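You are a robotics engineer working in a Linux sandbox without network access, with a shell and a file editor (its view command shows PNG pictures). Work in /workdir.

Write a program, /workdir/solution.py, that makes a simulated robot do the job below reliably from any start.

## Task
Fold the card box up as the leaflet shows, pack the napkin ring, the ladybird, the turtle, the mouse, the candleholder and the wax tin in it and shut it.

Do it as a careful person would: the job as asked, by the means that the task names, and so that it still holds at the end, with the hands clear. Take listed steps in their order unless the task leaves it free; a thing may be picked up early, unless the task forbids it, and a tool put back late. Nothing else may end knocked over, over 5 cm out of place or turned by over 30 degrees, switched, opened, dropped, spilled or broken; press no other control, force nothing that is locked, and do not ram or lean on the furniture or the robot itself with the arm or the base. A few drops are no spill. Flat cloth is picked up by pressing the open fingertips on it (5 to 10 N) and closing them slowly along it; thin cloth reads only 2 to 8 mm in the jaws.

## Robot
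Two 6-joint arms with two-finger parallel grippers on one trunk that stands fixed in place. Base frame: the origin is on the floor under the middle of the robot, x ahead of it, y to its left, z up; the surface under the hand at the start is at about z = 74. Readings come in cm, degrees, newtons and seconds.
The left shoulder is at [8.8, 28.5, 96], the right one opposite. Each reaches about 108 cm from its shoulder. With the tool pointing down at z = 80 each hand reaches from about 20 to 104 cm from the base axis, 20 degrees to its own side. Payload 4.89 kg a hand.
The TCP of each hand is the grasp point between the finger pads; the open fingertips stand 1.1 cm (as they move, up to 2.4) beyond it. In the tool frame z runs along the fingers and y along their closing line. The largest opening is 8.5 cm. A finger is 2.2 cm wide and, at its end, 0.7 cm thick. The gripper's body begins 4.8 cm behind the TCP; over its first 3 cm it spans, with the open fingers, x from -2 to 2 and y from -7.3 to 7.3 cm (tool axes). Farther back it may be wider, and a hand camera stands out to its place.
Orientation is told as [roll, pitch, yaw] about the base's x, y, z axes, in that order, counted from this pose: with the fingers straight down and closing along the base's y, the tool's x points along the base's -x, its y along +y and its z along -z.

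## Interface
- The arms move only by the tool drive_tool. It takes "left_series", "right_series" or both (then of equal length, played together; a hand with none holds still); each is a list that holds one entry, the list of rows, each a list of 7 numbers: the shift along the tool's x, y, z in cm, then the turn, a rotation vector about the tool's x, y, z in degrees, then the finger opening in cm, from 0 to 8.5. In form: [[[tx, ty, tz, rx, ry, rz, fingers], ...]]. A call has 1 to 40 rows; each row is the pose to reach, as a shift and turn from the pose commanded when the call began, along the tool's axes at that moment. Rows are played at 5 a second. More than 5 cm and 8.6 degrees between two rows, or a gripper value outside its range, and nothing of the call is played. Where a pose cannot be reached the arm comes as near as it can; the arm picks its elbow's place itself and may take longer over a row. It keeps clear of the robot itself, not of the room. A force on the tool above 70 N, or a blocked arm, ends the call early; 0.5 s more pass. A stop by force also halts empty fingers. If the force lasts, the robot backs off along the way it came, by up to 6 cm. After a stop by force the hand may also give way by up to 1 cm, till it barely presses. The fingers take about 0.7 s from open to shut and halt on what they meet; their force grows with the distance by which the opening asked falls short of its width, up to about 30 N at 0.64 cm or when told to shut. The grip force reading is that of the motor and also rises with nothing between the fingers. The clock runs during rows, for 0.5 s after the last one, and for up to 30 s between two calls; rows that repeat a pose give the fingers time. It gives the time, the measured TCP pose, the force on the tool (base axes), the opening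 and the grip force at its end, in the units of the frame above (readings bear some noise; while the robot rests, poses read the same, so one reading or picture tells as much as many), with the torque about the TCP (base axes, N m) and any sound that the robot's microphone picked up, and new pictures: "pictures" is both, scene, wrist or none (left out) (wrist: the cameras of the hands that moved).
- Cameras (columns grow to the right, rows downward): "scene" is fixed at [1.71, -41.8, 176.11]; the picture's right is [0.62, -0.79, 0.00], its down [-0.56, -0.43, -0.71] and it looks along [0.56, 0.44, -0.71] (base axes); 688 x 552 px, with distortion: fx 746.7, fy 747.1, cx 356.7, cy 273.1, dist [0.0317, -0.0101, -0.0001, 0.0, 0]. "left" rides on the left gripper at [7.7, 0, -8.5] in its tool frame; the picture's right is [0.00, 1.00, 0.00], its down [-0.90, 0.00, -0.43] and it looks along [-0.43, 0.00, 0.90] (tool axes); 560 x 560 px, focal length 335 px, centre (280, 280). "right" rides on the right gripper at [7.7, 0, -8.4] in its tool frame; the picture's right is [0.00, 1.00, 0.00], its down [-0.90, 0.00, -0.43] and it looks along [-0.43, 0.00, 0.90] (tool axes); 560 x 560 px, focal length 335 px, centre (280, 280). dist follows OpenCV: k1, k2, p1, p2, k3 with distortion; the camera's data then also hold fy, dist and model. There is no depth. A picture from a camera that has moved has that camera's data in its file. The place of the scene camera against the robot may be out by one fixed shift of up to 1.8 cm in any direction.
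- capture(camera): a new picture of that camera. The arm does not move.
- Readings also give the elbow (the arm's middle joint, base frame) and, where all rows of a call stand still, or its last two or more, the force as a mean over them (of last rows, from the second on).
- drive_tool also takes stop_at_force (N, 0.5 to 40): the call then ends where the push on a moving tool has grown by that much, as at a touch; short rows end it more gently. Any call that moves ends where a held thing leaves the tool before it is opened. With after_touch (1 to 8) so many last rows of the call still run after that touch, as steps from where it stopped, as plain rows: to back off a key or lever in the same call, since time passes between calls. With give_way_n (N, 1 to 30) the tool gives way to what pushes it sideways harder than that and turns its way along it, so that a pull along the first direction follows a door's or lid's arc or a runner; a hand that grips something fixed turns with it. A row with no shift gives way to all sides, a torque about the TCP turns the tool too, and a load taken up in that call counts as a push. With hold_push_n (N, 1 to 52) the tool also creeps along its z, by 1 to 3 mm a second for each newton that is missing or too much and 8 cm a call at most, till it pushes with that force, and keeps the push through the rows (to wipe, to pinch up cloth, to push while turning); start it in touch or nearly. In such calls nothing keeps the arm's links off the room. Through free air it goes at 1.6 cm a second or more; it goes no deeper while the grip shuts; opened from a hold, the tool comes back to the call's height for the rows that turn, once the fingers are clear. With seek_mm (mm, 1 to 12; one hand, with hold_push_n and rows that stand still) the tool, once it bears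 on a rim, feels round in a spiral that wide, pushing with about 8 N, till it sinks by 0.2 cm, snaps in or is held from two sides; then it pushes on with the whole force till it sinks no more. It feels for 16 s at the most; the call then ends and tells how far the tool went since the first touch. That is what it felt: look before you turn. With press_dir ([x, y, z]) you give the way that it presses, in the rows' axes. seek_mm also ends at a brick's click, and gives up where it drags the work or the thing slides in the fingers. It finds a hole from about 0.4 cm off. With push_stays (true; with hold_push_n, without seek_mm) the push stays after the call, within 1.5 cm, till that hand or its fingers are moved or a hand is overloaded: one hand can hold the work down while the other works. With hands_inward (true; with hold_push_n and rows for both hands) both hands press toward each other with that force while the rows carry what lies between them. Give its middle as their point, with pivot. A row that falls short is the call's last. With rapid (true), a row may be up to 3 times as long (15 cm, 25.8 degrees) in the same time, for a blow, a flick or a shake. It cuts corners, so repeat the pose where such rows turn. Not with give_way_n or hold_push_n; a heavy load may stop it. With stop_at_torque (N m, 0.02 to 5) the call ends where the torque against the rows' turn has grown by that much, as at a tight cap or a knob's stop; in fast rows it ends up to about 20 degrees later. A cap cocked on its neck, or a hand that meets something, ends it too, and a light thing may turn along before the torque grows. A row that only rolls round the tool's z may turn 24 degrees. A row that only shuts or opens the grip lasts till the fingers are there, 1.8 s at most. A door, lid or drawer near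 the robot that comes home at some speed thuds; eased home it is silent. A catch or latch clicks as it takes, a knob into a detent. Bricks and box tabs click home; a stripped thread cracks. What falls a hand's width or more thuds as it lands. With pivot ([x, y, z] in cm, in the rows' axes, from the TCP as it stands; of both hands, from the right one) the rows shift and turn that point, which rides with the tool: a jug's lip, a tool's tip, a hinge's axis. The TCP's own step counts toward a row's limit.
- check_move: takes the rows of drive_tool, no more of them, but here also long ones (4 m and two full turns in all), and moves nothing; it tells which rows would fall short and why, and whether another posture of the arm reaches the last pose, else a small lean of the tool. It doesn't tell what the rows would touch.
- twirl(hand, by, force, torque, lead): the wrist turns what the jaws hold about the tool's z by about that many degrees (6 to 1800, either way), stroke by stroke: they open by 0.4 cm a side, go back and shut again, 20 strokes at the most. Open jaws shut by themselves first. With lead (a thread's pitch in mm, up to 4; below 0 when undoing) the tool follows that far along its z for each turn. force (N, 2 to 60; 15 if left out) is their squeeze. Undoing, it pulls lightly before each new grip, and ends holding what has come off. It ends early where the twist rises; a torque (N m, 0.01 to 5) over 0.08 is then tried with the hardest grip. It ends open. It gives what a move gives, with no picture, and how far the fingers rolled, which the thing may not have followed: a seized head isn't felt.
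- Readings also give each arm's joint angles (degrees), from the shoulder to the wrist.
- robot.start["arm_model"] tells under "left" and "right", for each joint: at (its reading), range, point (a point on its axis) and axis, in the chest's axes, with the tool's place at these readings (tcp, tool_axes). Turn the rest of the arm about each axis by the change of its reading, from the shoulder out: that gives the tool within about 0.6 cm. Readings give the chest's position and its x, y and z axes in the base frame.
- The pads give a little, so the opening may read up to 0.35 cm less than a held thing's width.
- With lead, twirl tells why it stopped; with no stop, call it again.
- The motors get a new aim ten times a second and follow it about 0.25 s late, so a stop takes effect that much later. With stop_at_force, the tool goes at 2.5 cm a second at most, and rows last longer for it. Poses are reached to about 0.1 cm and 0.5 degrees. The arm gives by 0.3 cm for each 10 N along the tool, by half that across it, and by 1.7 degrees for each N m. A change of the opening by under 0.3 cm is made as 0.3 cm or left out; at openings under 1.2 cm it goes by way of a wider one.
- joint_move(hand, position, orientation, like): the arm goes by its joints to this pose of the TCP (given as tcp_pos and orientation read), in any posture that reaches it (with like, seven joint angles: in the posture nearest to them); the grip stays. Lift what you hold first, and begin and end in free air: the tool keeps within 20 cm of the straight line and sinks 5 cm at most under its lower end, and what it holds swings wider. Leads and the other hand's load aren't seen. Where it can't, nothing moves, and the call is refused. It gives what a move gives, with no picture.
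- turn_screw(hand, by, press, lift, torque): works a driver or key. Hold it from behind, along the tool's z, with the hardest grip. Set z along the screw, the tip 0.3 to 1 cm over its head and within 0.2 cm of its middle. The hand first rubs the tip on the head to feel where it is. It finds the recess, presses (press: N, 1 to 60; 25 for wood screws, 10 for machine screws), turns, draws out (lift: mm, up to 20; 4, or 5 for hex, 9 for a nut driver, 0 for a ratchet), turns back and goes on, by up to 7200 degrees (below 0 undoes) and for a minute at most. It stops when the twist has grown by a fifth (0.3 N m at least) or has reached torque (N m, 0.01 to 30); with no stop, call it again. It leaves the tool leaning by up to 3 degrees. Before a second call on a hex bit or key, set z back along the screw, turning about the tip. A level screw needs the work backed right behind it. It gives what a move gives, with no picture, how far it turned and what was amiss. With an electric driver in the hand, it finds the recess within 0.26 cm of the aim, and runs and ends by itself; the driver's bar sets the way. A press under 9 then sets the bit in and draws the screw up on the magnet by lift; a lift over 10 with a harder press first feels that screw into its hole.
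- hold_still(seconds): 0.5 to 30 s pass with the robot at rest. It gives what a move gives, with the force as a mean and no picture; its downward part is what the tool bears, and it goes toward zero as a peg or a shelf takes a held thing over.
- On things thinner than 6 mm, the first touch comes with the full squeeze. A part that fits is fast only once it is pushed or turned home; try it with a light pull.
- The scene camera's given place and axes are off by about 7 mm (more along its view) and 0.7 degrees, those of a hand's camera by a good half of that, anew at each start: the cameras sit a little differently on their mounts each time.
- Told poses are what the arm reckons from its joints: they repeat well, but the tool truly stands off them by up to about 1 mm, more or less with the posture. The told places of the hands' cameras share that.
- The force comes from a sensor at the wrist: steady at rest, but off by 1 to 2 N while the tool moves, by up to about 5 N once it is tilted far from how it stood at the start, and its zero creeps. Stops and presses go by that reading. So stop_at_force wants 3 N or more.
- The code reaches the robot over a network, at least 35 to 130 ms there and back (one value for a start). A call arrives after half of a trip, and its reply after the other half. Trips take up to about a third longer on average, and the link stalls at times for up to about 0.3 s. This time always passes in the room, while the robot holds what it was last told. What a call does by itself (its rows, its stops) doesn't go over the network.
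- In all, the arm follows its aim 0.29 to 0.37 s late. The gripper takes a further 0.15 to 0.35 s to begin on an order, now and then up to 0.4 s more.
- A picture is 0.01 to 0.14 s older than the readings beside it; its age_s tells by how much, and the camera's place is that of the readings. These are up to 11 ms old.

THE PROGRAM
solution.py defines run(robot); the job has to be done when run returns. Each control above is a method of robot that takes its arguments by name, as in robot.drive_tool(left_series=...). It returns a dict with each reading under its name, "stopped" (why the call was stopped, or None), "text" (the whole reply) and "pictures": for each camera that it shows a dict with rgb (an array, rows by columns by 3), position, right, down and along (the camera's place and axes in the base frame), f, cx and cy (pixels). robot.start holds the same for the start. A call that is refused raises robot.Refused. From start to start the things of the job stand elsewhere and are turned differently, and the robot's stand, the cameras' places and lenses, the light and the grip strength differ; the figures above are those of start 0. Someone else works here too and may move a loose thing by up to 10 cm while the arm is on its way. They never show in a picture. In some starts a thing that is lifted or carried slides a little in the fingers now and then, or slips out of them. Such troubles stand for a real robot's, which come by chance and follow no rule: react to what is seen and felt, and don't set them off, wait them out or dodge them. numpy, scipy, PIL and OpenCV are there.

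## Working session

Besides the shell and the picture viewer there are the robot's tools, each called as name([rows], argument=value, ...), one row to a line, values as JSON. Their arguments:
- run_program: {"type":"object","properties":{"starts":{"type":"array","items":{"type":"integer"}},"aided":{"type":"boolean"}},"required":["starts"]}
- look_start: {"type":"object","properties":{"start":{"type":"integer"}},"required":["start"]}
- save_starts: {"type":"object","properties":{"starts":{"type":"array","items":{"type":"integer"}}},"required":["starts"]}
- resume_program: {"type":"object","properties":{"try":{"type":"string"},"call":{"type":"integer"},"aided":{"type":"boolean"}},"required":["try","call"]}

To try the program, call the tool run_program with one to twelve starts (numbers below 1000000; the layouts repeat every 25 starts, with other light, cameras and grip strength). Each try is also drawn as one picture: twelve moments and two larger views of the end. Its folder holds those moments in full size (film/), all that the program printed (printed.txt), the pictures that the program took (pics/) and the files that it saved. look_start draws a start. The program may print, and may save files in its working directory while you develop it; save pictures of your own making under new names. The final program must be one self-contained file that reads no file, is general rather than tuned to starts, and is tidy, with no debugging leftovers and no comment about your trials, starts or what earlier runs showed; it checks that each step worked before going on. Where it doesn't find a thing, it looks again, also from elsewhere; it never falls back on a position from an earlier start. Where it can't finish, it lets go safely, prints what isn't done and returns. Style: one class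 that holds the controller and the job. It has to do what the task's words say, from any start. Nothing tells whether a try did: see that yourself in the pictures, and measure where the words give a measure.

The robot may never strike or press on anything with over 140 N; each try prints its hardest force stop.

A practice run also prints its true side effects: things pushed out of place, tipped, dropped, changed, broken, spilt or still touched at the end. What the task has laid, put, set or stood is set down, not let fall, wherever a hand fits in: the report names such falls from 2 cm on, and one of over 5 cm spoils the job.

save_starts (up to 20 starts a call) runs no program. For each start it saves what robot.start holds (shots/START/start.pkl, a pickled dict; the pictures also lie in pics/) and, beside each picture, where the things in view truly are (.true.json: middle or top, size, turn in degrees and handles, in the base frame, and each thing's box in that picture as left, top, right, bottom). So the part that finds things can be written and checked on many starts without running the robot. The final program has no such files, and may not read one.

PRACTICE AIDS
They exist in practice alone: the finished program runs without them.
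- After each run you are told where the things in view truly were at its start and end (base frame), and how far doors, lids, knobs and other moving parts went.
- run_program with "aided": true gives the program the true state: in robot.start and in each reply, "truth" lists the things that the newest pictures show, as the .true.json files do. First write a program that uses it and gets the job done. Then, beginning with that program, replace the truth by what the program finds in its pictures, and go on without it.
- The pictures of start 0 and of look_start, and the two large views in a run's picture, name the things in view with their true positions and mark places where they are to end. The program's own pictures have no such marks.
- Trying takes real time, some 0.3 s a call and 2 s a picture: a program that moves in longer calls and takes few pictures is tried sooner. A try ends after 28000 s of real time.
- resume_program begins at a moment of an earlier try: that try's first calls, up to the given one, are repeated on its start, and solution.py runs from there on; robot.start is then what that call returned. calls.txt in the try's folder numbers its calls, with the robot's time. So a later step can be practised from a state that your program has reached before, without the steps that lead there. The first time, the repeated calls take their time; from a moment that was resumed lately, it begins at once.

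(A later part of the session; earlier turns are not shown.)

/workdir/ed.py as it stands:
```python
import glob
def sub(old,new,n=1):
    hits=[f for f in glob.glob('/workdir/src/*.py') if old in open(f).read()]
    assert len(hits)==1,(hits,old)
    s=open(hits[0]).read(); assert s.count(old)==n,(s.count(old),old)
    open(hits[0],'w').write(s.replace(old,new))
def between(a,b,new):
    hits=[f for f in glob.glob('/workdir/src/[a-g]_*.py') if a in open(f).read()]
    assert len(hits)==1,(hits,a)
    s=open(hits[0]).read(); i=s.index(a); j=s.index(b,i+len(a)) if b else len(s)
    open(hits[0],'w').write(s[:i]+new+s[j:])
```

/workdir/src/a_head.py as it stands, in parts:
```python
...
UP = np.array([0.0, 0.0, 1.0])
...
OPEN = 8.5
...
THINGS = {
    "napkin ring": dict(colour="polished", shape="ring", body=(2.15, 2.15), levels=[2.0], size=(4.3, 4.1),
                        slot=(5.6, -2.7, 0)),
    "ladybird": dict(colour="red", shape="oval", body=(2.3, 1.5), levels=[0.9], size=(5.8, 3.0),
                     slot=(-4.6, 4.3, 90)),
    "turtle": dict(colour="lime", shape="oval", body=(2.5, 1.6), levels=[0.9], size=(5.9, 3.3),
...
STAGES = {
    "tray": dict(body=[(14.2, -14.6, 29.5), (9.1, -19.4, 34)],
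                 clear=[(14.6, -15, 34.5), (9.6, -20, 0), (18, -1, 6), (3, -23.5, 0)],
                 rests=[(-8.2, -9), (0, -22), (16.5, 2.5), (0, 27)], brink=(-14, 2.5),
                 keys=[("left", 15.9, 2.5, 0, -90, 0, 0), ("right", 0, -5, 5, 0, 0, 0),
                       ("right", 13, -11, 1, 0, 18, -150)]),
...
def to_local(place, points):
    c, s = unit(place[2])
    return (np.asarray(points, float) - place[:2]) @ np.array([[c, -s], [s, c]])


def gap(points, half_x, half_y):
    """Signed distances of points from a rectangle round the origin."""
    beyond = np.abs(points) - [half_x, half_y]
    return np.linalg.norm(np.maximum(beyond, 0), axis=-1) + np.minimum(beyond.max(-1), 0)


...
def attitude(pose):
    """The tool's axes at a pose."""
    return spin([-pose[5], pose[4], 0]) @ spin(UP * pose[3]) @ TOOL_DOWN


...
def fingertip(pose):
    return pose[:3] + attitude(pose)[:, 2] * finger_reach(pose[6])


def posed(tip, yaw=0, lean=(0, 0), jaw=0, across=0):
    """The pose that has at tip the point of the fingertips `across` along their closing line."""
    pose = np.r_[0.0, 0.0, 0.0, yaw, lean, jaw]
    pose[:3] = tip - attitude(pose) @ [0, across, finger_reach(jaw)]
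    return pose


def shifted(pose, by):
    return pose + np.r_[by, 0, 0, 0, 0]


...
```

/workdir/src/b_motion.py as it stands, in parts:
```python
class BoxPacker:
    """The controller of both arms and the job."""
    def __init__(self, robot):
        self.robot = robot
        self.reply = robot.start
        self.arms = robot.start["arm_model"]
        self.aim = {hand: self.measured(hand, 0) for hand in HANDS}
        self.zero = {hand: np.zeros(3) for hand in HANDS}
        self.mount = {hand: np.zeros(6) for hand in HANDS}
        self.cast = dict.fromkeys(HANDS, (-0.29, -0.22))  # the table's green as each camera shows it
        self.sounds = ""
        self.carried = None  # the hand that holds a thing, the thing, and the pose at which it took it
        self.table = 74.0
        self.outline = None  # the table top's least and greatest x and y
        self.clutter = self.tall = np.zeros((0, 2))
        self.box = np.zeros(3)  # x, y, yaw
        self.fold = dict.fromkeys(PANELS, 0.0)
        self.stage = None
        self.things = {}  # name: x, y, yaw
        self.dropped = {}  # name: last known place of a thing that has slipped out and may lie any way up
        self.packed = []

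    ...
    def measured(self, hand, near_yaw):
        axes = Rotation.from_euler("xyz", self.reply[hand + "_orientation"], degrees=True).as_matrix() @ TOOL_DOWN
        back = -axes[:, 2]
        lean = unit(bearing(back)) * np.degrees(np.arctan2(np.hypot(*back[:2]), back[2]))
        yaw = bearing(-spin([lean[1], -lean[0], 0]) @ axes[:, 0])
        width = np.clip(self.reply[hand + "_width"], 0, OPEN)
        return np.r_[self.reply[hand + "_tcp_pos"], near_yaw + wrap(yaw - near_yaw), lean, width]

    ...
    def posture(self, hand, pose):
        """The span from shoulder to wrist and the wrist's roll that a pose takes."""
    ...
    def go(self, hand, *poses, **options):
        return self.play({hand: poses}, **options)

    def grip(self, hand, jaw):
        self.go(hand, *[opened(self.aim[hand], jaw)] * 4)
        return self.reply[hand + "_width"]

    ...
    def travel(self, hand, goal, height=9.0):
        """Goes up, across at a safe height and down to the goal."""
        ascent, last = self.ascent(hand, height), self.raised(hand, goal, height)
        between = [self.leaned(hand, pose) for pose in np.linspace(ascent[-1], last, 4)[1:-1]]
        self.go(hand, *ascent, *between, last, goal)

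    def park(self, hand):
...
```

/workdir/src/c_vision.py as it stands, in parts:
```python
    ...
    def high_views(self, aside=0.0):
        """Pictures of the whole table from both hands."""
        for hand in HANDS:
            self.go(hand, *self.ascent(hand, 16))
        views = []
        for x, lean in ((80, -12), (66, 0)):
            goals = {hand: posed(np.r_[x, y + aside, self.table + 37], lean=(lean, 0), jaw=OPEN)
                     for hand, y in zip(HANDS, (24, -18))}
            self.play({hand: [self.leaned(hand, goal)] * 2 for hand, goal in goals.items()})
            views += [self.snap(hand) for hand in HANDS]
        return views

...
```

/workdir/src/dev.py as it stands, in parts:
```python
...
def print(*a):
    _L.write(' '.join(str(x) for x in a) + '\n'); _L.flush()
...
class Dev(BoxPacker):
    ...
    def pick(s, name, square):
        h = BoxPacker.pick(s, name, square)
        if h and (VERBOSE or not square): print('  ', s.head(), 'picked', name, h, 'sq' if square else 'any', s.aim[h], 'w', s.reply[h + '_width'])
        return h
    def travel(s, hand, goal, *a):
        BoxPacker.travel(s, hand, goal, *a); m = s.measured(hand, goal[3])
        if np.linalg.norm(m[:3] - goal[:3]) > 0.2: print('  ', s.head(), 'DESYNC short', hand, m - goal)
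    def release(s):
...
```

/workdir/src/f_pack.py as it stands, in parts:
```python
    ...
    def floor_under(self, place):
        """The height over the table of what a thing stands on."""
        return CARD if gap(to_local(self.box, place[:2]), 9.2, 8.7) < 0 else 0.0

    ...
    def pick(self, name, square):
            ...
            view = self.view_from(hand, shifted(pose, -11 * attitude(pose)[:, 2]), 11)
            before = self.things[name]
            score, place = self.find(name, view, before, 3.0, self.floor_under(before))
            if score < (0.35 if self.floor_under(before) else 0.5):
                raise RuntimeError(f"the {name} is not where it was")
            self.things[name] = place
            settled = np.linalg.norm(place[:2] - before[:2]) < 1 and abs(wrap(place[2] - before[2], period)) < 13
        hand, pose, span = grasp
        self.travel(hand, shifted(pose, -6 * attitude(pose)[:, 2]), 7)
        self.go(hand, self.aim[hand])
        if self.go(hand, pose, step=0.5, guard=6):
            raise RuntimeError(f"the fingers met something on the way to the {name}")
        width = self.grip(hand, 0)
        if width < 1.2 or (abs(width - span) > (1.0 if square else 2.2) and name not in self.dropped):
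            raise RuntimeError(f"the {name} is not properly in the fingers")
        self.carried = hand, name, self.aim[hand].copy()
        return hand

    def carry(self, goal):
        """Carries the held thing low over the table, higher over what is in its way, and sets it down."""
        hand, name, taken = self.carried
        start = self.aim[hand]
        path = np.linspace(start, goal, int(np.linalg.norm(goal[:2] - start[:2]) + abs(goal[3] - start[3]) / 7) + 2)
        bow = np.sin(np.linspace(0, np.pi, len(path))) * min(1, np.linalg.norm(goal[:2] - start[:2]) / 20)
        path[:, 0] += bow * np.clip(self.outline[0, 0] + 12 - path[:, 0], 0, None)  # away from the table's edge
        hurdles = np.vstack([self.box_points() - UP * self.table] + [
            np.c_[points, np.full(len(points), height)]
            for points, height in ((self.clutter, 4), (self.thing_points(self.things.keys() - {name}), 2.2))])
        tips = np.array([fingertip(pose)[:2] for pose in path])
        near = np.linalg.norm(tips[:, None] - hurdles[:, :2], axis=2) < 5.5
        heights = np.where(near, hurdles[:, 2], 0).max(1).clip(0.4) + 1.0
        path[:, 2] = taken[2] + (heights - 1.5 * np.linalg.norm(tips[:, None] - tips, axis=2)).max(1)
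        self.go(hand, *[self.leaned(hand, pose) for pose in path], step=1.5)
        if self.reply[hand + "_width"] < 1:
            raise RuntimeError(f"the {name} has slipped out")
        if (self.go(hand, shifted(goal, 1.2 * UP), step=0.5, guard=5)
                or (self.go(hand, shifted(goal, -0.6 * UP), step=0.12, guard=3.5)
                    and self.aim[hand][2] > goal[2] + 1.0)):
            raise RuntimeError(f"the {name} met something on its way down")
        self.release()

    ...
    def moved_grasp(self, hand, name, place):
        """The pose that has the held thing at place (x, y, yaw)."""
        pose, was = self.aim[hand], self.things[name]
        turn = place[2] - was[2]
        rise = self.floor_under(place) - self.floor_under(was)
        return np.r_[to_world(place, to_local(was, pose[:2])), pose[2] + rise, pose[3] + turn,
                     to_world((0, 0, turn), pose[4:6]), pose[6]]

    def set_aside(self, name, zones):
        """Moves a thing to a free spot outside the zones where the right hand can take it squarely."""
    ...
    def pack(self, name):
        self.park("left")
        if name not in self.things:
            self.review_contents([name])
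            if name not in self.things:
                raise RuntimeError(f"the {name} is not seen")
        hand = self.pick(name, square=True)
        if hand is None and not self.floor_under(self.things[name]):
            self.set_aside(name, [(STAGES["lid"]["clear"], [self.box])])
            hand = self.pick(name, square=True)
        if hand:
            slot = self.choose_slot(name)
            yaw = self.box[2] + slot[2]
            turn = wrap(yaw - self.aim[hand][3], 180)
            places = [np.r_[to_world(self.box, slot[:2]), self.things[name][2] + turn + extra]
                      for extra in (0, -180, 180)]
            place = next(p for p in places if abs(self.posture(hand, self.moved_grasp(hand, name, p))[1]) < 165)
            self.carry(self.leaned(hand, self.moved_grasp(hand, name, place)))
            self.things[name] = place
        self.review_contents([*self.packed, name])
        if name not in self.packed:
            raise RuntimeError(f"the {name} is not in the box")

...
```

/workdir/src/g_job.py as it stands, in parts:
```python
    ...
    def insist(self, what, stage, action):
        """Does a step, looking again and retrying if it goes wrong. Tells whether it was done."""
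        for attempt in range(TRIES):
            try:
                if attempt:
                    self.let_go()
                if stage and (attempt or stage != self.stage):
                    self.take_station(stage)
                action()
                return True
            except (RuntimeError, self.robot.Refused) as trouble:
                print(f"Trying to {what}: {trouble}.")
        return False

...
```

```bash
cd /workdir && for k in 49 50 52 66 48; do echo == $k; grep -B5 -A5 "Trying" runs/055_start$k/log.txt | grep -v DESYNC | cut -c1-170; done
```

```text
== 49
   #277 t586 fit [73.47  9.83 -0.64] back=-0  err [ 0.17 -0.07 -0.64] | IW=98 RFE=90 WT=81
   #288 t613 fit [73.44  9.81 -0.57] back=23  err [ 0.14 -0.09 -0.57] | IW=98 WT=82
#288 t613 pack the napkin ring
   #292 t622 find napkin ring 0.93 [103.45 -27.     0.  ] err [0.05 0.  ] -62 z75.0 tilt 0
   #296 t631 picked napkin ring right any [103.03 -27.    76.65   0.   -21.    -0.     0.  ] w 3.95
Trying to pack the napkin ring: the napkin ring met something on its way down.
   #303 t645 release [ 30.77 -36.49   1.44] [ -0.12 -21.     0.14] w 3.84 F [-0.2, 0.4, 1.6]
   #319 t665 fit [73.4   9.76 -0.68]   err [ 0.11 -0.14  0.32] | BW=23
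   #319 t665 survey [73.4   9.76 -0.68] edge 63.0 c(72,-14) l(94,-14) t(86,-25) w(73,-26) n(104,-27) m(82,-16)
   #323 t675 find napkin ring 0.95 [103.85 -27.     0.  ] err [-0.05  0.  ] -72 z75.0 tilt 0
   #327 t684 picked napkin ring right any [103.43 -27.    76.65   0.   -21.    -0.     0.  ] w 3.91
== 50
   #393 t798 find turtle 0.93 [69.87 16.44 90.  ] err [ 0.07 -0.26] 0 z75.2 tilt 0
#393 t798 pack the mouse
   #397 t804 find mouse 0.79 [ 88.95 -19.05  12.  ] err [0.15 0.25] 3 z75.0 tilt 0
   #401 t812 picked mouse right sq [ 88.95 -19.05  76.68  12.    -0.    -0.     0.  ] w 2.67
   STOP 402 stopped in row 22 (right hand): the held thing left the tool; the commanded pose is now the measured one
Trying to pack the mouse: stopped in row 22 (right hand): the held thing left the tool; the commanded pose is now the measured one.
   #403 t819 release [ 11.32 -19.65   1.81] [45.7  -0.07 -0.21] w 0.0 F [-0.1, -0.1, 0.5]
   #419 t837 fit [68.93 12.8   0.02]   err [0.03 0.   0.02] | BW=21 lid=2
   #419 t837 survey [68.93 12.8   0.02] edge 58.5 n(75,10) l(64,17) t(70,16) c(64,-16) w(64,-3) m(81,-8)
   #423 t846 find mouse 0.79 [80.95 -7.9  42.  ] err [0.05 0.3 ] 1 z75.0 tilt 0
   #427 t854 picked mouse right sq [80.95 -7.9  76.68 42.   -0.   -0.    0.  ] w 2.67
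   #430 t866 release [-0.35 -3.39  0.27] [89.8 -0.1  0. ] w 2.67 F [-0.1, -0.5, 1.4]
   #435 t874 fit [68.95 12.85 -0.01]   err [ 0.05  0.05 -0.01] | 
   #435 t874 find mouse 0.68 [68.55  9.86 93.09] err [-0.25  0.66] 4 z75.3 tilt 0
#435 t874 pack the candleholder
   #439 t880 find candleholder 0.96 [ 63.85 -16.     0.  ] err [0.15 0.  ] -30 z75.0 tilt 0
Trying to pack the candleholder: the candleholder is not properly in the fingers.
   #457 t904 fit [68.93 12.82 -0.07]   err [ 0.03  0.02 -0.07] | 
   #457 t904 survey [68.93 12.82 -0.07] edge 58.5 n(75,10) l(64,17) t(70,16) m(69,10) c(72,-12) w(64,-3)
   #461 t912 find candleholder 0.97 [ 71.6 -11.6   0. ] err [0.1 0.1] -30 z75.0 tilt 0
   #465 t920 picked candleholder right sq [ 71.6  -11.6   76.64   0.    -0.    -0.     0.  ] w 3.6
   #468 t933 release [5.43 3.45 0.28] [0.2 0.2 0. ] w 3.6 F [0.0, -0.1, 0.8]
== 52
   #301 t646 release [ 5.56 -2.69  0.41] [-0.1 -0.  -0. ] w 4.19 F [0.1, 1.0, 0.5]
   #306 t653 fit [68.97 11.84  0.07]   err [0.07 0.04 0.07] | 
   #306 t653 find napkin ring 0.91 [74.47  9.04  0.  ] err [ 0.07 -0.06] -14 z75.3 tilt 0
#306 t653 pack the ladybird
   #310 t660 find ladybird 0.94 [ 86.6 -21.2 111. ] err [ 0.3 -0.3] -2 z74.9 tilt 0
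Trying to pack the ladybird: the ladybird is not properly in the fingers.
   #328 t686 fit [68.96 11.75  0.08]   err [ 0.06 -0.05  0.08] | BW=22 lid=2 LF=58
   #328 t686 survey [68.96 11.75  0.08] edge 58.5 n(74,9) c(98,-5) l(85,-30) t(95,-20) w(79,-4) m(88,-6)
   #332 t696 find ladybird 0.94 [ 84.9 -29.4 114. ] err [ 0.3 -0.2] -2 z74.9 tilt 0
   #336 t704 picked ladybird right sq [ 84.9  -29.4   76.69 -66.    -0.     0.     0.  ] w 2.96
   #340 t726 release [-4.58  4.25  0.35] [-89.5  -0.1  -0. ] w 2.96 F [-0.2, 0.2, 1.3]
== 66
   #203 t412 fit [69.86 21.69  0.66] NFE=-38 FFE=-33  err [ 0.06 -0.01 -0.34] | RBE=86
   #212 t442 fit [69.91 21.72  0.69] NFE=86 FFE=85  err [ 0.11  0.02 -0.31] | LFE=89 RFE=88
#212 t442 roll the front wall over
   STOP 214 stopped in row 4 (left hand): the held thing left the tool; the commanded pose is now the measured one
   #220 t458 fit [69.88 21.76  0.71]   err [ 0.08  0.06 -0.29] | 
Trying to roll the front wall over: the flap slipped off the fingers.
   #243 t493 fit [69.8  22.24  0.8 ]   err [ 0.11  0.14 -0.2 ] | 
   #243 t493 survey [69.8  22.24  0.8 ] edge 58.5 c(66,-6) l(74,-11) n(97,-8) t(64,-13) w(80,-8) m(86,-9)
   #250 t511 fit [69.8  22.11  0.79]   err [ 0.1   0.01 -0.21] | 
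   #263 t535 fit [69.78 22.42  0.77]   err [ 0.08  0.02 -0.23] | 
   STOP 273 stopped in row 2 (right hand): the held thing left the tool; the commanded pose is now the measured one
== 48
   #402 t854 find candleholder 0.92 [74.35 13.3   0.  ] err [-0.05  0.1 ] 30 z75.3 tilt 0
#402 t854 pack the wax tin
   #406 t860 find wax tin 0.97 [ 78.25 -21.75   0.  ] err [-0.05  0.05] -16 z74.9 tilt 0
   #410 t868 picked wax tin right sq [ 78.25 -21.75  76.54   0.    -0.    -0.     0.  ] w 4.35
   STOP 411 stopped in row 20 (right hand): the held thing left the tool; the commanded pose is now the measured one
Trying to pack the wax tin: stopped in row 20 (right hand): the held thing left the tool; the commanded pose is now the measured one.
   #412 t875 release [  1.69 -16.24   2.8 ] [-0.1 -0.  -0.1] w 0.0 F [1.2, -0.3, 0.2]
   #428 t894 fit [68.87  9.82 -0.1 ]   err [-0.13 -0.08 -0.1 ] | BW=22 lid=2
   #428 t894 survey [68.87  9.82 -0.1 ] edge 58.5 n(75,7) l(64,14) t(70,14) m(68,8) c(74,13) w(71,-7)
   #432 t902 find wax tin 0.97 [71.25 -7.35  0.  ] err [-0.05  0.05] -9 z74.9 tilt 0
   #436 t910 picked wax tin right sq [71.25 -7.35 76.54 15.   -0.   -0.    0.  ] w 4.35
```

View /workdir/runs/055_start49/film.png

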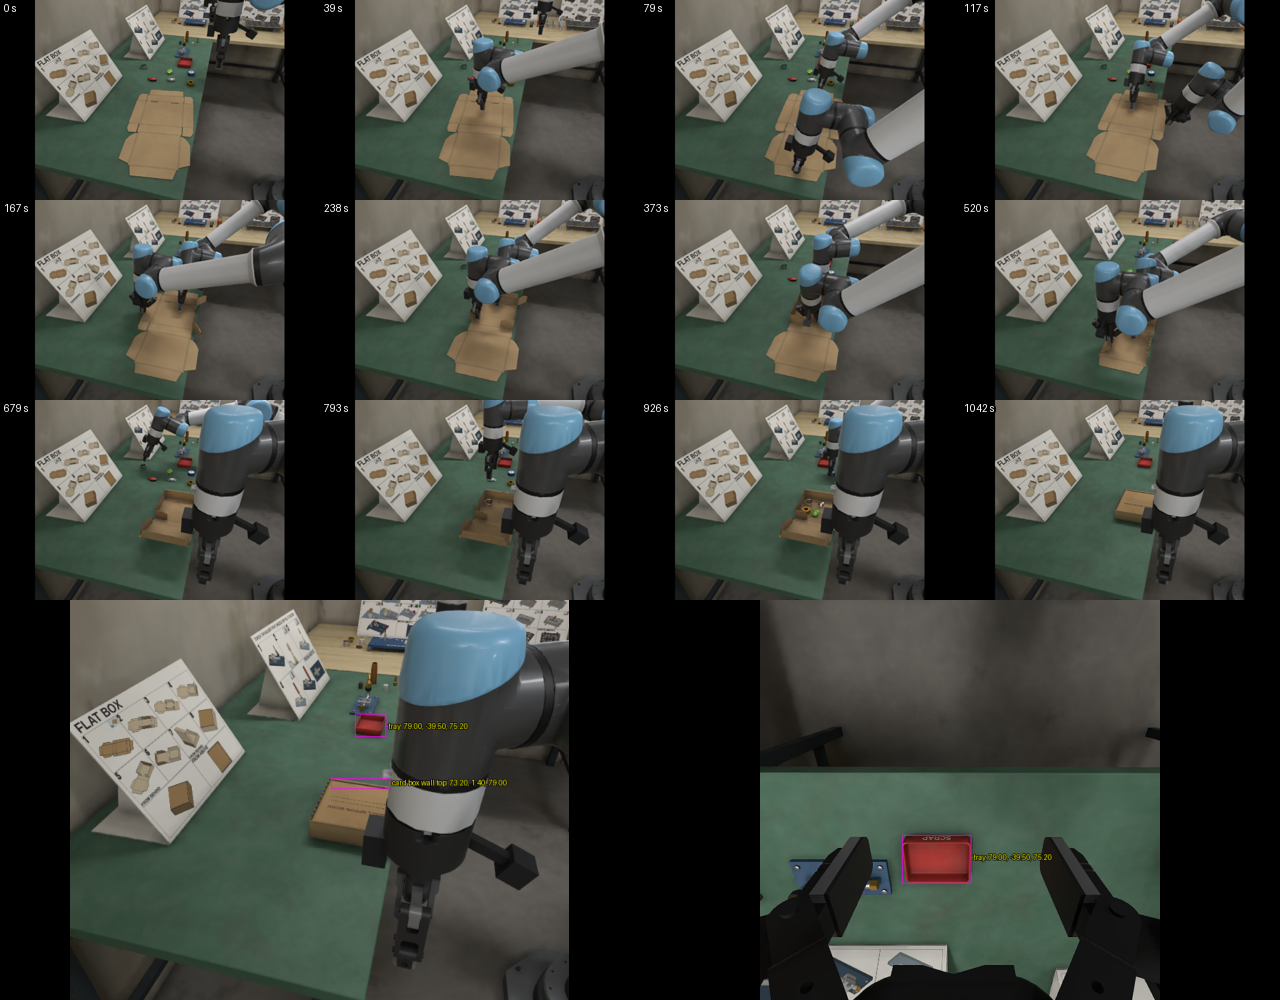

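```bash
cd /workdir && cp -r src src_055
cat > e1.py <<'EOF'
from ed import *
sub('''        self.go(hand, *ascent, *between, last, goal)
''','''        self.go(hand, *ascent, *between, last, goal, goal)
        self.aim[hand][:3] = self.reply[hand + "_tcp_pos"]  # rows are relative, so small errors would add up
''')
sub('''        heights = np.where(near, hurdles[:, 2], 0).max(1).clip(0.4) + 1.0
''','''        heights = np.where(near, hurdles[:, 2], 0).max(1) + 1.8  # the thing may slide down in the fingers
''')
sub('''        if (self.go(hand, shifted(goal, 1.2 * UP), step=0.5, guard=5)
                or (self.go(hand, shifted(goal, -0.6 * UP), step=0.12, guard=3.5)
                    and self.aim[hand][2] > goal[2] + 1.0)):
''','''        if (self.go(hand, shifted(goal, 1.8 * UP), step=0.5, guard=5)
                or (self.go(hand, shifted(goal, -0.6 * UP), step=0.12, guard=3.5)
                    and self.aim[hand][2] > goal[2] + 1.7)):
''')
sub('''        self.travel(hand, shifted(pose, -6 * attitude(pose)[:, 2]), 7)
        self.go(hand, self.aim[hand])
''','''        self.travel(hand, shifted(pose, -6 * attitude(pose)[:, 2]), 7)
''')
sub('''        if hand is None and not self.floor_under(self.things[name]):
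            self.set_aside(name, [(STAGES["lid"]["clear"], [self.box])])
            hand = self.pick(name, square=True)
''','''        if hand is None and self.floor_under(self.things[name]):
            hand = self.pick(name, square=False)
        elif hand is None:
            self.set_aside(name, [(STAGES["lid"]["clear"], [self.box])])
            hand = self.pick(name, square=True)
''')
sub('''            place = next(p for p in places if abs(self.posture(hand, self.moved_grasp(hand, name, p))[1]) < 165)
''','''            place = min(places, key=lambda p: max(165, abs(self.posture(hand, self.moved_grasp(hand, name, p))[1])))
''')
sub('''            goals = {hand: posed(np.r_[x, y + aside, self.table + 37], lean=(lean, 0), jaw=OPEN)
''','''            goals = {hand: posed(np.r_[x, y + aside + self.outlook, self.table + 37], lean=(lean, 0), jaw=OPEN)
''')
sub('''        self.stage = None
''','''        self.stage = None
        self.outlook = 0.0  # how far aside the table is looked at from; it changes with each retry
''')
sub('''            try:
                if attempt:
''','''            self.outlook = (0, 0, 6, -6)[attempt % 4]
            try:
                if attempt:
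''')
sub('''            except (RuntimeError, self.robot.Refused) as trouble:
                print(f"Trying''','''            except (RuntimeError, ValueError, self.robot.Refused) as trouble:
                print(f"Trying''')
sub('''        BoxPacker.travel(s, hand, goal, *a); m = s.measured(hand, goal[3])
        if np.linalg.norm(m[:3] - goal[:3]) > 0.2:''','''        BoxPacker.travel(s, hand, goal, *a); m = s.measured(hand, goal[3])
        if np.linalg.norm(m[:3] - goal[:3]) > 0.3:''')
EOF
python3 e1.py; grep -n "self.travel(" src/[a-g]*.py | cut -c1-170
cat > exp_drop.py <<'EOF'

_carry = BoxPacker.carry
def carry(s, goal):
    hand, name, taken = s.carried
    if not hasattr(s, 'rng'):
        s.rng = np.random.default_rng(int(abs(s.robot.start['left_tcp_pos'][0] * 1000 + s.box[1] * 100))); s.todo = set(s.rng.choice(list(THINGS), 2, replace=False))
    if name in s.todo and s.floor_under(fingertip(goal)):
        s.todo.discard(name); go = s.go; frac = s.rng.uniform(0, 1)
        def fake(h, *poses, **o):
            s.go = go
            inside = [i for i, p in enumerate(poses) if gap(to_local(s.box, fingertip(p)[:2]), 10.5, 10) < 0]
            go(h, *poses[:inside[int(frac * len(inside))] + 1], **o)
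            print('   DROP', name, to_local(s.box, fingertip(s.aim[h])[:2]), s.aim[h][2] - taken[2])
            try: s.grip(h, s.reply[h + '_width'] + 1.0); s.grip(h, 0)
            except RuntimeError: s.grip(h, 0)
            raise RuntimeError('test drop')
        s.go = fake
    _carry(s, goal)
BoxPacker.carry = carry
EOF
EXP=exp_drop.py ./mk dev 1 ""
```

```text
src/b_motion.py:164:        self.travel(hand, posed(spot, jaw=OPEN), 16)
src/b_motion.py:180:        self.travel(hand, self.raised(hand, contact, fingertip(contact)[2] - self.table + 6), height)
src/c_vision.py:37:        self.travel(hand, self.leaned(hand, opened(pose, OPEN)), height)
src/c_vision.py:323:        self.travel("left", over)
src/d_plan.py:108:        self.travel("right", astride(self.box, 3.2, 6.5))
src/e_fold.py:26:        self.travel(hand, spot(length + 0.9, 0.8), 7)
src/e_fold.py:111:        self.travel(hand, arc(-58), 7)
src/e_fold.py:134:        self.travel("right", self.leaned("right", self.at(0, -17, 14)))
src/e_fold.py:146:        self.travel("right", self.pusher(-11.4, 2.5), 7)
src/e_fold.py:173:            self.travel("right", self.pusher(-11.4, 1), 11)
src/e_fold.py:216:            self.travel("left", pinch(start, 2.5, 5), 12)
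src/e_fold.py:257:        self.travel("left", self.at(0, 35, 8, 0, 48, 90), 19)
src/e_fold.py:279:            self.travel("right", self.at(0, -6.5, 10, 0, 15, -90), 14)
src/f_pack.py:77:        self.travel(hand, shifted(pose, -6 * attitude(pose)[:, 2]), 7)
1494 solution.py
```

run_program(starts=[70,71,72,73,76,78,82,87], aided=true)

```text
start 70: the program ran to its end; ended at 1138 s after 534 calls; force stops 0; side effects: none; picture: runs/056_start70/film.png
truly, at the start (base frame, cm): card box middle [74.0, 5.6, 74.1], turned 22.0 degrees; napkin ring middle [96.1, -22.6, 75.0], turned -117.0 degrees; card box inside top [73.9, 5.8, 74.3], turned 22.0 degrees; ladybird middle [79.4, -26.1, 74.9], turned -130.0 degrees; turtle middle [65.2, -41.8, 74.9], turned -108.0 degrees; mouse middle [83.2, -18.0, 75.0], turned -175.0 degrees; candleholder middle [100.0, -30.9, 75.0], turned -115.0 degrees; wax tin middle [68.0, -20.2, 74.9], turned -20.0 degrees; card box left back ear middle [59.1, 11.5, 74.1], turned to 0.0 degrees (shut 90.0, open 0.0); card box left side middle [63.3, 1.3, 74.1], turned to 0.0 degrees (shut 90.0, open 0.0); card box back wall middle [69.8, 15.9, 74.1], turned to -0.0 degrees (shut 90.0, open 0.0); tray middle [74.0, -44.5, 75.2], turned -90.0 degrees; card box left lid wing middle [55.9, 22.0, 74.1], turned to 0.0 degrees (shut 90.0, open 0.0); card box left front ear middle [67.5, -9.1, 74.1], turned to -0.0 degrees (shut 90.0, open 0.0); card box lid middle [65.8, 25.7, 74.1], turned to -0.0 degrees (shut 90.0, open 0.0); card box front wall middle [78.1, -4.6, 74.1], turned to -0.0 degrees (shut 90.0, open 0.0)
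truly, at the end (base frame, cm): tray middle [74.0, -44.5, 75.2], turned -90.0 degrees; card box wall top middle [67.9, 1.5, 79.0], turned to 86.1 degrees (shut 90.0, open 0.0); card box front wall middle [67.9, 1.2, 76.6], turned to 89.4 degrees (shut 90.0, open 0.0); card box back wall middle [68.4, 18.6, 76.6], turned to 87.4 degrees (shut 90.0, open 0.0); card box inner wall middle [67.9, 1.9, 76.6], turned to 93.0 degrees (shut 90.0, open 0.0); card box lid flap middle [67.9, 2.3, 77.0], turned to 86.9 degrees (shut 90.0, open 0.0)
truly, parts that move: card box left back ear turns from 90 (shut) to 0 (open) degrees: 0 at the start, -72.6 to 155.7 on the way, 89.4 at the end; card box left side turns from 90 (shut) to 0 (open) degrees: 0 at the start, -0.3 to 159.1 on the way, 89.9 at the end; card box back wall turns from 90 (shut) to 0 (open) degrees: -0 at the start, -0.2 to 90.5 on the way, 87.4 at the end; card box left lid wing turns from 90 (shut) to 0 (open) degrees: 0 at the start, 0 to 160.2 on the way, 92.6 at the end; card box left front ear turns from 90 (shut) to 0 (open) degrees: -0 at the start, -72.7 to 157.8 on the way, 89.6 at the end; card box lid turns from 90 (shut) to 0 (open) degrees: -0 at the start, -0.3 to 92.7 on the way, 92.7 at the end; card box front wall turns from 90 (shut) to 0 (open) degrees: -0 at the start, -0.1 to 90.5 on the way, 89.4 at the end; card box right back ear turns from 90 (shut) to 0 (open) degrees: 0 at the start, -63.6 to 153.4 on the way, 89.4 at the end

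start 71: the program ran to its end; ended at 1043 s after 487 calls; force stops 0; side effects: none; picture: runs/056_start71/film.png
truly, at the start (base frame, cm): card box middle [79.5, 23.3, 74.1], turned -7.0 degrees; napkin ring middle [85.6, -1.4, 75.0], turned -88.0 degrees; card box inside top [79.5, 23.4, 74.3], turned -7.0 degrees; ladybird middle [69.7, -1.5, 74.9], turned -30.0 degrees; turtle middle [60.5, -25.0, 74.9], turned 105.0 degrees; mouse middle [81.3, -11.9, 75.0], turned 111.0 degrees; candleholder middle [88.1, -24.8, 75.0], turned 57.0 degrees; wax tin middle [68.0, -10.5, 74.9], turned -123.0 degrees; card box left back ear middle [69.4, 35.6, 74.1], turned to 0.0 degrees (shut 90.0, open 0.0); card box left side middle [68.0, 24.7, 74.1], turned to 0.0 degrees (shut 90.0, open 0.0); card box back wall middle [80.8, 34.3, 74.1], turned to -0.0 degrees (shut 90.0, open 0.0); card box left lid wing middle [71.7, 46.3, 74.1], turned to 0.0 degrees (shut 90.0, open 0.0); card box lid middle [82.2, 44.7, 74.1], turned to 0.0 degrees (shut 90.0, open 0.0); card box left front ear middle [66.6, 13.5, 74.1], turned to -0.0 degrees (shut 90.0, open 0.0); card box front wall middle [78.1, 12.3, 74.1], turned to -0.0 degrees (shut 90.0, open 0.0); card box right back ear middle [92.3, 32.8, 74.1], turned to 0.0 degrees (shut 90.0, open 0.0)
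truly, at the end (base frame, cm): tray middle [74.0, -34.5, 75.2], turned -90.0 degrees; card box wall top middle [69.1, 1.4, 79.0], turned to 82.2 degrees (shut 90.0, open 0.0); card box front wall middle [69.1, 1.1, 76.6], turned to 89.4 degrees (shut 90.0, open 0.0); card box back wall middle [69.0, 18.5, 76.6], turned to 87.4 degrees (shut 90.0, open 0.0); card box inner wall middle [69.1, 1.8, 76.7], turned to 96.9 degrees (shut 90.0, open 0.0)
truly, parts that move: card box left back ear turns from 90 (shut) to 0 (open) degrees: 0 at the start, -73.3 to 158.6 on the way, 89.4 at the end; card box left side turns from 90 (shut) to 0 (open) degrees: 0 at the start, 0 to 159.3 on the way, 89.9 at the end; card box back wall turns from 90 (shut) to 0 (open) degrees: -0 at the start, -0.2 to 90.5 on the way, 87.4 at the end; card box left lid wing turns from 90 (shut) to 0 (open) degrees: 0 at the start, 0 to 161.6 on the way, 93.2 at the end; card box lid turns from 90 (shut) to 0 (open) degrees: 0 at the start, -0.5 to 92.6 on the way, 92.6 at the end; card box left front ear turns from 90 (shut) to 0 (open) degrees: -0 at the start, -73.4 to 155.9 on the way, 89.6 at the end; card box front wall turns from 90 (shut) to 0 (open) degrees: -0 at the start, -0.1 to 90.5 on the way, 89.4 at the end; card box right back ear turns from 90 (shut) to 0 (open) degrees: 0 at the start, -61.8 to 155.4 on the way, 89.4 at the end

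start 72: the program ran to its end; ended at 1020 s after 482 calls; force stops 0; side effects: spoon mouse was dropped, not set down; mouse was let fall 6 cm into its place; candleholder was let fall 5 cm into its place; picture: runs/056_start72/film.png
truly, at the start (base frame, cm): card box middle [83.1, 11.3, 74.1], turned 4.0 degrees; napkin ring middle [64.6, -3.1, 75.0], turned -136.0 degrees; card box inside top [83.1, 11.4, 74.3], turned 4.0 degrees; ladybird middle [89.0, -23.9, 74.9], turned 144.0 degrees; turtle middle [68.5, -23.0, 74.9], turned 179.0 degrees; mouse middle [78.2, -19.6, 75.0], turned 147.0 degrees; candleholder middle [78.7, -11.9, 75.0], turned -4.0 degrees; wax tin middle [66.7, -17.0, 74.9], turned -97.0 degrees; tray middle [74.0, -34.5, 75.2], turned -90.0 degrees; card box left back ear middle [70.8, 21.4, 74.1], turned to 0.0 degrees (shut 90.0, open 0.0); card box left side middle [71.6, 10.4, 74.1], turned to 0.0 degrees (shut 90.0, open 0.0); card box left front ear middle [72.4, -0.8, 74.1], turned to -0.0 degrees (shut 90.0, open 0.0); card box left lid wing middle [71.0, 32.4, 74.1], turned to 0.0 degrees (shut 90.0, open 0.0); card box back wall middle [82.3, 22.3, 74.1], turned to -0.0 degrees (shut 90.0, open 0.0); card box lid middle [81.6, 32.8, 74.1], turned to 0.0 degrees (shut 90.0, open 0.0)
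truly, at the end (base frame, cm): tray middle [74.0, -34.5, 75.2], turned -90.0 degrees; card box back wall middle [69.0, 20.1, 76.6], turned to 87.3 degrees (shut 90.0, open 0.0); card box wall top middle [68.5, 3.0, 79.0], turned to 82.4 degrees (shut 90.0, open 0.0)
truly, parts that move: card box left back ear turns from 90 (shut) to 0 (open) degrees: 0 at the start, -73 to 156.5 on the way, 89.4 at the end; card box left side turns from 90 (shut) to 0 (open) degrees: 0 at the start, 0 to 159.2 on the way, 90.1 at the end; card box left front ear turns from 90 (shut) to 0 (open) degrees: -0 at the start, -73.1 to 155.2 on the way, 89.6 at the end; card box left lid wing turns from 90 (shut) to 0 (open) degrees: 0 at the start, 0 to 159.8 on the way, 92.4 at the end; card box back wall turns from 90 (shut) to 0 (open) degrees: -0 at the start, -0.2 to 90.5 on the way, 87.3 at the end; card box lid turns from 90 (shut) to 0 (open) degrees: 0 at the start, -1.2 to 92.4 on the way, 92.4 at the end; card box inner wall turns from 90 (shut) to 0 (open) degrees: 0 at the start, -0.1 to 109.3 on the way, 96.7 at the end; card box right back ear turns from 90 (shut) to 0 (open) degrees: 0 at the start, -68.2 to 154 on the way, 89.4 at the end

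start 73: the program ran to its end; ended at 1083 s after 504 calls; force stops 0; side effects: spoon mouse was dropped, not set down; mouse was let fall 7 cm into its place; picture: runs/056_start73/film.png
truly, at the start (base frame, cm): card box middle [80.8, 12.2, 74.1], turned -2.0 degrees; napkin ring middle [79.5, -14.6, 75.0], turned 170.0 degrees; card box inside top [80.8, 12.3, 74.3], turned -2.0 degrees; ladybird middle [64.5, -21.2, 74.9], turned -174.0 degrees; turtle middle [96.9, -27.5, 74.9], turned -61.0 degrees; mouse middle [66.9, -9.9, 75.0], turned 34.0 degrees; candleholder middle [84.7, -30.0, 75.0], turned -27.0 degrees; wax tin middle [78.3, -21.8, 74.9], turned 16.0 degrees; card box left side middle [69.3, 12.6, 74.1], turned to 0.0 degrees (shut 90.0, open 0.0); card box left back ear middle [69.7, 23.7, 74.1], turned to 0.0 degrees (shut 90.0, open 0.0); card box left front ear middle [68.8, 1.4, 74.1], turned to -0.0 degrees (shut 90.0, open 0.0); tray middle [74.0, -39.5, 75.2], turned -90.0 degrees; card box front wall middle [80.4, 1.1, 74.1], turned to -0.0 degrees (shut 90.0, open 0.0); card box back wall middle [81.3, 23.2, 74.1], turned to -0.0 degrees (shut 90.0, open 0.0); card box left lid wing middle [71.2, 34.5, 74.1], turned to 0.0 degrees (shut 90.0, open 0.0); card box wall top middle [80.2, -1.7, 74.1], turned to -0.0 degrees (shut 90.0, open 0.0)
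truly, at the end (base frame, cm): card box middle [69.2, 9.8, 74.1], turned 0.0 degrees; tray middle [74.0, -39.5, 75.2], turned -90.0 degrees; card box wall top middle [69.2, 1.5, 79.0], turned to 87.2 degrees (shut 90.0, open 0.0); card box left back ear middle [62.8, 18.2, 76.5], turned to 89.4 degrees (shut 90.0, open 0.0); card box front wall middle [69.2, 1.2, 76.6], turned to 89.4 degrees (shut 90.0, open 0.0); card box back wall middle [69.2, 18.6, 76.6], turned to 87.4 degrees (shut 90.0, open 0.0); card box inner wall middle [69.2, 1.9, 76.6], turned to 91.9 degrees (shut 90.0, open 0.0)
truly, parts that move: card box left side turns from 90 (shut) to 0 (open) degrees: 0 at the start, -0.2 to 159.5 on the way, 89.9 at the end; card box left back ear turns from 90 (shut) to 0 (open) degrees: 0 at the start, -74 to 159.6 on the way, 89.4 at the end; card box left front ear turns from 90 (shut) to 0 (open) degrees: -0 at the start, -74.1 to 157.6 on the way, 89.6 at the end; card box front wall turns from 90 (shut) to 0 (open) degrees: -0 at the start, -0.1 to 90.5 on the way, 89.4 at the end; card box back wall turns from 90 (shut) to 0 (open) degrees: -0 at the start, -0.2 to 90.5 on the way, 87.4 at the end; card box left lid wing turns from 90 (shut) to 0 (open) degrees: 0 at the start, 0 to 159.9 on the way, 92.3 at the end; card box wall top turns from 90 (shut) to 0 (open) degrees: -0 at the start, -0.2 to 98.4 on the way, 87.2 at the end; card box lid turns from 90 (shut) to 0 (open) degrees: 0 at the start, -0.2 to 92.7 on the way, 92.7 at the end

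start 76: the program ran to its end; ended at 1040 s after 485 calls; force stops 0; side effects: nut holder was dropped, not set down; candleholder was let fall 6 cm into its place; picture: runs/056_start76/film.png
truly, at the start (base frame, cm): card box middle [79.7, 4.7, 74.1], turned -25.0 degrees; napkin ring middle [79.5, -23.4, 75.0], turned 107.0 degrees; card box inside top [79.8, 4.9, 74.3], turned -25.0 degrees; ladybird middle [65.8, -19.0, 74.9], turned 178.0 degrees; turtle middle [88.8, -23.0, 74.9], turned 168.0 degrees; mouse middle [61.5, -25.9, 75.0], turned 140.0 degrees; candleholder middle [82.1, -33.8, 75.0], turned -10.0 degrees; wax tin middle [72.1, -34.3, 74.9], turned 76.0 degrees; tray middle [74.0, -44.5, 75.2], turned -90.0 degrees; card box left side middle [69.2, 9.6, 74.1], turned to 0.0 degrees (shut 90.0, open 0.0); card box left front ear middle [64.5, -0.6, 74.1], turned to -0.0 degrees (shut 90.0, open 0.0); card box left back ear middle [73.9, 19.6, 74.1], turned to 0.0 degrees (shut 90.0, open 0.0); card box inner wall middle [72.8, -10.2, 74.1], turned to 0.0 degrees (shut 90.0, open 0.0); card box front wall middle [75.1, -5.3, 74.1], turned to -0.0 degrees (shut 90.0, open 0.0); card box wall top middle [73.9, -7.8, 74.1], turned to -0.0 degrees (shut 90.0, open 0.0); card box left lid wing middle [79.4, 29.1, 74.1], turned to 0.0 degrees (shut 90.0, open 0.0)
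truly, at the end (base frame, cm): tray middle [74.0, -44.5, 75.2], turned -90.0 degrees; card box wall top middle [69.3, 1.7, 79.0], turned to 84.6 degrees (shut 90.0, open 0.0); card box back wall middle [69.5, 18.8, 76.6], turned to 87.4 degrees (shut 90.0, open 0.0); card box front wall middle [69.3, 1.4, 76.6], turned to 89.4 degrees (shut 90.0, open 0.0)
truly, parts that move: card box left side turns from 90 (shut) to 0 (open) degrees: 0 at the start, -0.1 to 158.8 on the way, 89.8 at the end; card box left front ear turns from 90 (shut) to 0 (open) degrees: -0 at the start, -71.9 to 157.7 on the way, 89.6 at the end; card box left back ear turns from 90 (shut) to 0 (open) degrees: 0 at the start, -71.9 to 163.3 on the way, 89.4 at the end; card box inner wall turns from 90 (shut) to 0 (open) degrees: 0 at the start, 0 to 109.3 on the way, 94.5 at the end; card box front wall turns from 90 (shut) to 0 (open) degrees: -0 at the start, -0.1 to 90.5 on the way, 89.4 at the end; card box wall top turns from 90 (shut) to 0 (open) degrees: -0 at the start, -0.1 to 98.4 on the way, 84.6 at the end; card box left lid wing turns from 90 (shut) to 0 (open) degrees: 0 at the start, 0 to 159.6 on the way, 92 at the end; card box lid turns from 90 (shut) to 0 (open) degrees: 0 at the start, -0.3 to 92.7 on the way, 92.7 at the end

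start 78: the program ran to its end; ended at 1046 s after 487 calls; force stops 0; side effects: spoon ladybird was dropped, not set down; ladybird was let fall 6 cm into its place; picture: runs/056_start78/film.png
truly, at the start (base frame, cm): card box middle [75.4, 12.0, 74.1], turned -6.0 degrees; napkin ring middle [67.6, -29.0, 75.0], turned 23.0 degrees; card box inside top [75.4, 12.2, 74.3], turned -6.0 degrees; ladybird middle [64.8, -10.8, 74.9], turned -47.0 degrees; turtle middle [84.8, -27.3, 74.9], turned -127.0 degrees; mouse middle [85.8, -11.8, 75.0], turned 107.0 degrees; candleholder middle [74.7, -22.2, 75.0], turned 144.0 degrees; wax tin middle [73.8, -13.3, 74.9], turned -23.0 degrees; tray middle [74.0, -39.5, 75.2], turned -90.0 degrees; card box left side middle [63.9, 13.1, 74.1], turned to 0.0 degrees (shut 90.0, open 0.0); card box left front ear middle [62.8, 1.9, 74.1], turned to -0.0 degrees (shut 90.0, open 0.0); card box left back ear middle [65.0, 24.1, 74.1], turned to 0.0 degrees (shut 90.0, open 0.0); card box front wall middle [74.3, 1.0, 74.1], turned to -0.0 degrees (shut 90.0, open 0.0); card box back wall middle [76.5, 23.0, 74.1], turned to -0.0 degrees (shut 90.0, open 0.0); card box wall top middle [74.1, -1.7, 74.1], turned to -0.0 degrees (shut 90.0, open 0.0); card box left lid wing middle [67.0, 34.9, 74.1], turned to 0.0 degrees (shut 90.0, open 0.0)
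truly, at the end (base frame, cm): tray middle [74.0, -39.5, 75.2], turned -90.0 degrees; card box back wall middle [69.2, 23.8, 76.6], turned to 87.3 degrees (shut 90.0, open 0.0)
truly, parts that move: card box left side turns from 90 (shut) to 0 (open) degrees: 0 at the start, -0.1 to 159.1 on the way, 89.9 at the end; card box left front ear turns from 90 (shut) to 0 (open) degrees: -0 at the start, -72.9 to 156.3 on the way, 89.6 at the end; card box left back ear turns from 90 (shut) to 0 (open) degrees: 0 at the start, -72.8 to 156 on the way, 89.4 at the end; card box front wall turns from 90 (shut) to 0 (open) degrees: -0 at the start, -0.1 to 90.5 on the way, 89.4 at the end; card box back wall turns from 90 (shut) to 0 (open) degrees: -0 at the start, -0.2 to 90.5 on the way, 87.3 at the end; card box wall top turns from 90 (shut) to 0 (open) degrees: -0 at the start, -0.2 to 98.4 on the way, 83.6 at the end; card box left lid wing turns from 90 (shut) to 0 (open) degrees: 0 at the start, 0 to 158.2 on the way, 91.4 at the end; card box right back ear turns from 90 (shut) to 0 (open) degrees: 0 at the start, -59.2 to 154.7 on the way, 89.4 at the end

start 82: the program ran to its end; ended at 1152 s after 532 calls; force stops 0; side effects: spoon turtle was dropped, not set down; turtle was let fall 7 cm into its place; picture: runs/056_start82/film.png
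truly, at the start (base frame, cm): card box middle [80.9, 9.4, 74.1], turned -1.0 degrees; napkin ring middle [73.3, -15.4, 75.0], turned 8.0 degrees; card box inside top [80.9, 9.6, 74.3], turned -1.0 degrees; ladybird middle [64.4, -9.2, 74.9], turned 125.0 degrees; turtle middle [96.8, -20.7, 74.9], turned -125.0 degrees; mouse middle [96.3, -9.7, 75.0], turned 128.0 degrees; candleholder middle [85.3, -22.3, 75.0], turned -90.0 degrees; wax tin middle [68.7, -28.6, 74.9], turned 85.0 degrees; card box left back ear middle [69.5, 20.6, 74.1], turned to 0.0 degrees (shut 90.0, open 0.0); card box left side middle [69.3, 9.6, 74.1], turned to 0.0 degrees (shut 90.0, open 0.0); card box left lid wing middle [70.6, 31.5, 74.1], turned to 0.0 degrees (shut 90.0, open 0.0); card box back wall middle [81.0, 20.5, 74.1], turned to -0.0 degrees (shut 90.0, open 0.0); card box lid middle [81.2, 31.1, 74.1], turned to 0.0 degrees (shut 90.0, open 0.0); card box left front ear middle [69.1, -1.6, 74.1], turned to -0.0 degrees (shut 90.0, open 0.0); card box front wall middle [80.7, -1.6, 74.1], turned to -0.0 degrees (shut 90.0, open 0.0); card box right back ear middle [92.6, 20.3, 74.1], turned to 0.0 degrees (shut 90.0, open 0.0)
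truly, at the end (base frame, cm): tray middle [74.0, -39.5, 75.2], turned -90.0 degrees; card box back wall middle [68.8, 24.5, 76.6], turned to 87.3 degrees (shut 90.0, open 0.0)
truly, parts that move: card box left back ear turns from 90 (shut) to 0 (open) degrees: 0 at the start, -73.9 to 156 on the way, 89.4 at the end; card box left side turns from 90 (shut) to 0 (open) degrees: 0 at the start, 0 to 159.5 on the way, 89.9 at the end; card box left lid wing turns from 90 (shut) to 0 (open) degrees: 0 at the start, -0.2 to 160.3 on the way, 92.3 at the end; card box back wall turns from 90 (shut) to 0 (open) degrees: -0 at the start, -0.2 to 90.6 on the way, 87.3 at the end; card box lid turns from 90 (shut) to 0 (open) degrees: 0 at the start, -0.2 to 92.6 on the way, 92.6 at the end; card box left front ear turns from 90 (shut) to 0 (open) degrees: -0 at the start, -74 to 157.4 on the way, 89.6 at the end; card box front wall turns from 90 (shut) to 0 (open) degrees: -0 at the start, -0.1 to 90.5 on the way, 89.4 at the end; card box right back ear turns from 90 (shut) to 0 (open) degrees: 0 at the start, -66.2 to 160 on the way, 89.4 at the end

start 87: the program ran to its end; ended at 1256 s after 598 calls; force stops 0; side effects: spoon turtle was dropped, not set down; turtle was let fall 5 cm into its place; picture: runs/056_start87/film.png
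truly, at the start (base frame, cm): card box middle [80.4, 9.1, 74.1], turned -1.0 degrees; napkin ring middle [84.5, -16.4, 75.0], turned 4.0 degrees; card box inside top [80.4, 9.3, 74.3], turned -1.0 degrees; ladybird middle [82.9, -24.9, 74.9], turned -73.0 degrees; turtle middle [103.0, -0.7, 74.9], turned -39.0 degrees; mouse middle [92.3, -23.2, 75.0], turned 148.0 degrees; candleholder middle [74.4, -24.1, 75.0], turned 23.0 degrees; wax tin middle [110.3, -23.8, 74.9], turned -23.0 degrees; card box left side middle [68.8, 9.3, 74.1], turned to -0.0 degrees (shut 90.0, open 0.0); card box left back ear middle [69.0, 20.3, 74.1], turned to 0.0 degrees (shut 90.0, open 0.0); card box left front ear middle [68.7, -2.0, 74.1], turned to -0.0 degrees (shut 90.0, open 0.0); card box left lid wing middle [70.1, 31.2, 74.1], turned to 0.0 degrees (shut 90.0, open 0.0); card box back wall middle [80.5, 20.2, 74.1], turned to -0.0 degrees (shut 90.0, open 0.0); card box front wall middle [80.2, -2.0, 74.1], turned to -0.0 degrees (shut 90.0, open 0.0); tray middle [84.0, -39.5, 75.2], turned -90.0 degrees; card box wall top middle [80.2, -4.7, 74.1], turned to -0.0 degrees (shut 90.0, open 0.0)
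truly, at the end (base frame, cm): card box middle [79.6, -6.1, 74.1], turned 2.0 degrees; napkin ring middle [85.5, -7.9, 75.3], turned 9.0 degrees; card box inside top [79.6, -5.9, 74.3], turned 2.0 degrees; ladybird middle [74.8, -1.9, 75.3], turned -108.0 degrees; turtle middle [84.8, -11.9, 75.3], turned 1.0 degrees; mouse middle [79.3, -9.3, 75.3], turned 84.0 degrees; candleholder middle [85.0, -2.1, 75.3], turned 31.0 degrees; wax tin middle [74.3, -8.5, 75.2], turned -21.0 degrees; tray middle [84.0, -39.5, 75.2], turned -90.0 degrees; card box wall top middle [80.0, -14.4, 79.0], turned to 85.5 degrees (shut 90.0, open 0.0); card box front wall middle [80.0, -14.8, 76.6], turned to 89.4 degrees (shut 90.0, open 0.0); card box inner wall middle [80.0, -14.0, 76.6], turned to 93.6 degrees (shut 90.0, open 0.0); card box left side middle [70.5, -6.5, 76.6], turned to 89.7 degrees (shut 90.0, open 0.0)
truly, parts that move: card box left side turns from 90 (shut) to 0 (open) degrees: -0 at the start, -1 to 159.1 on the way, 89.7 at the end; card box left back ear turns from 90 (shut) to 0 (open) degrees: 0 at the start, -72.8 to 161.1 on the way, 91.9 at the end; card box left front ear turns from 90 (shut) to 0 (open) degrees: -0 at the start, -72.8 to 157.6 on the way, 89.6 at the end; card box left lid wing turns from 90 (shut) to 0 (open) degrees: 0 at the start, 0 to 158 on the way, 91.7 at the end; card box back wall turns from 90 (shut) to 0 (open) degrees: -0 at the start, -0.2 to 90.7 on the way, 44.5 at the end; card box front wall turns from 90 (shut) to 0 (open) degrees: -0 at the start, -0.1 to 90.5 on the way, 89.4 at the end; card box wall top turns from 90 (shut) to 0 (open) degrees: -0 at the start, -0.3 to 98 on the way, 85.5 at the end; card box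 lid turns from 90 (shut) to 0 (open) degrees: 0 at the start, -0.2 to 41.9 on the way, 20.7 at the end
```

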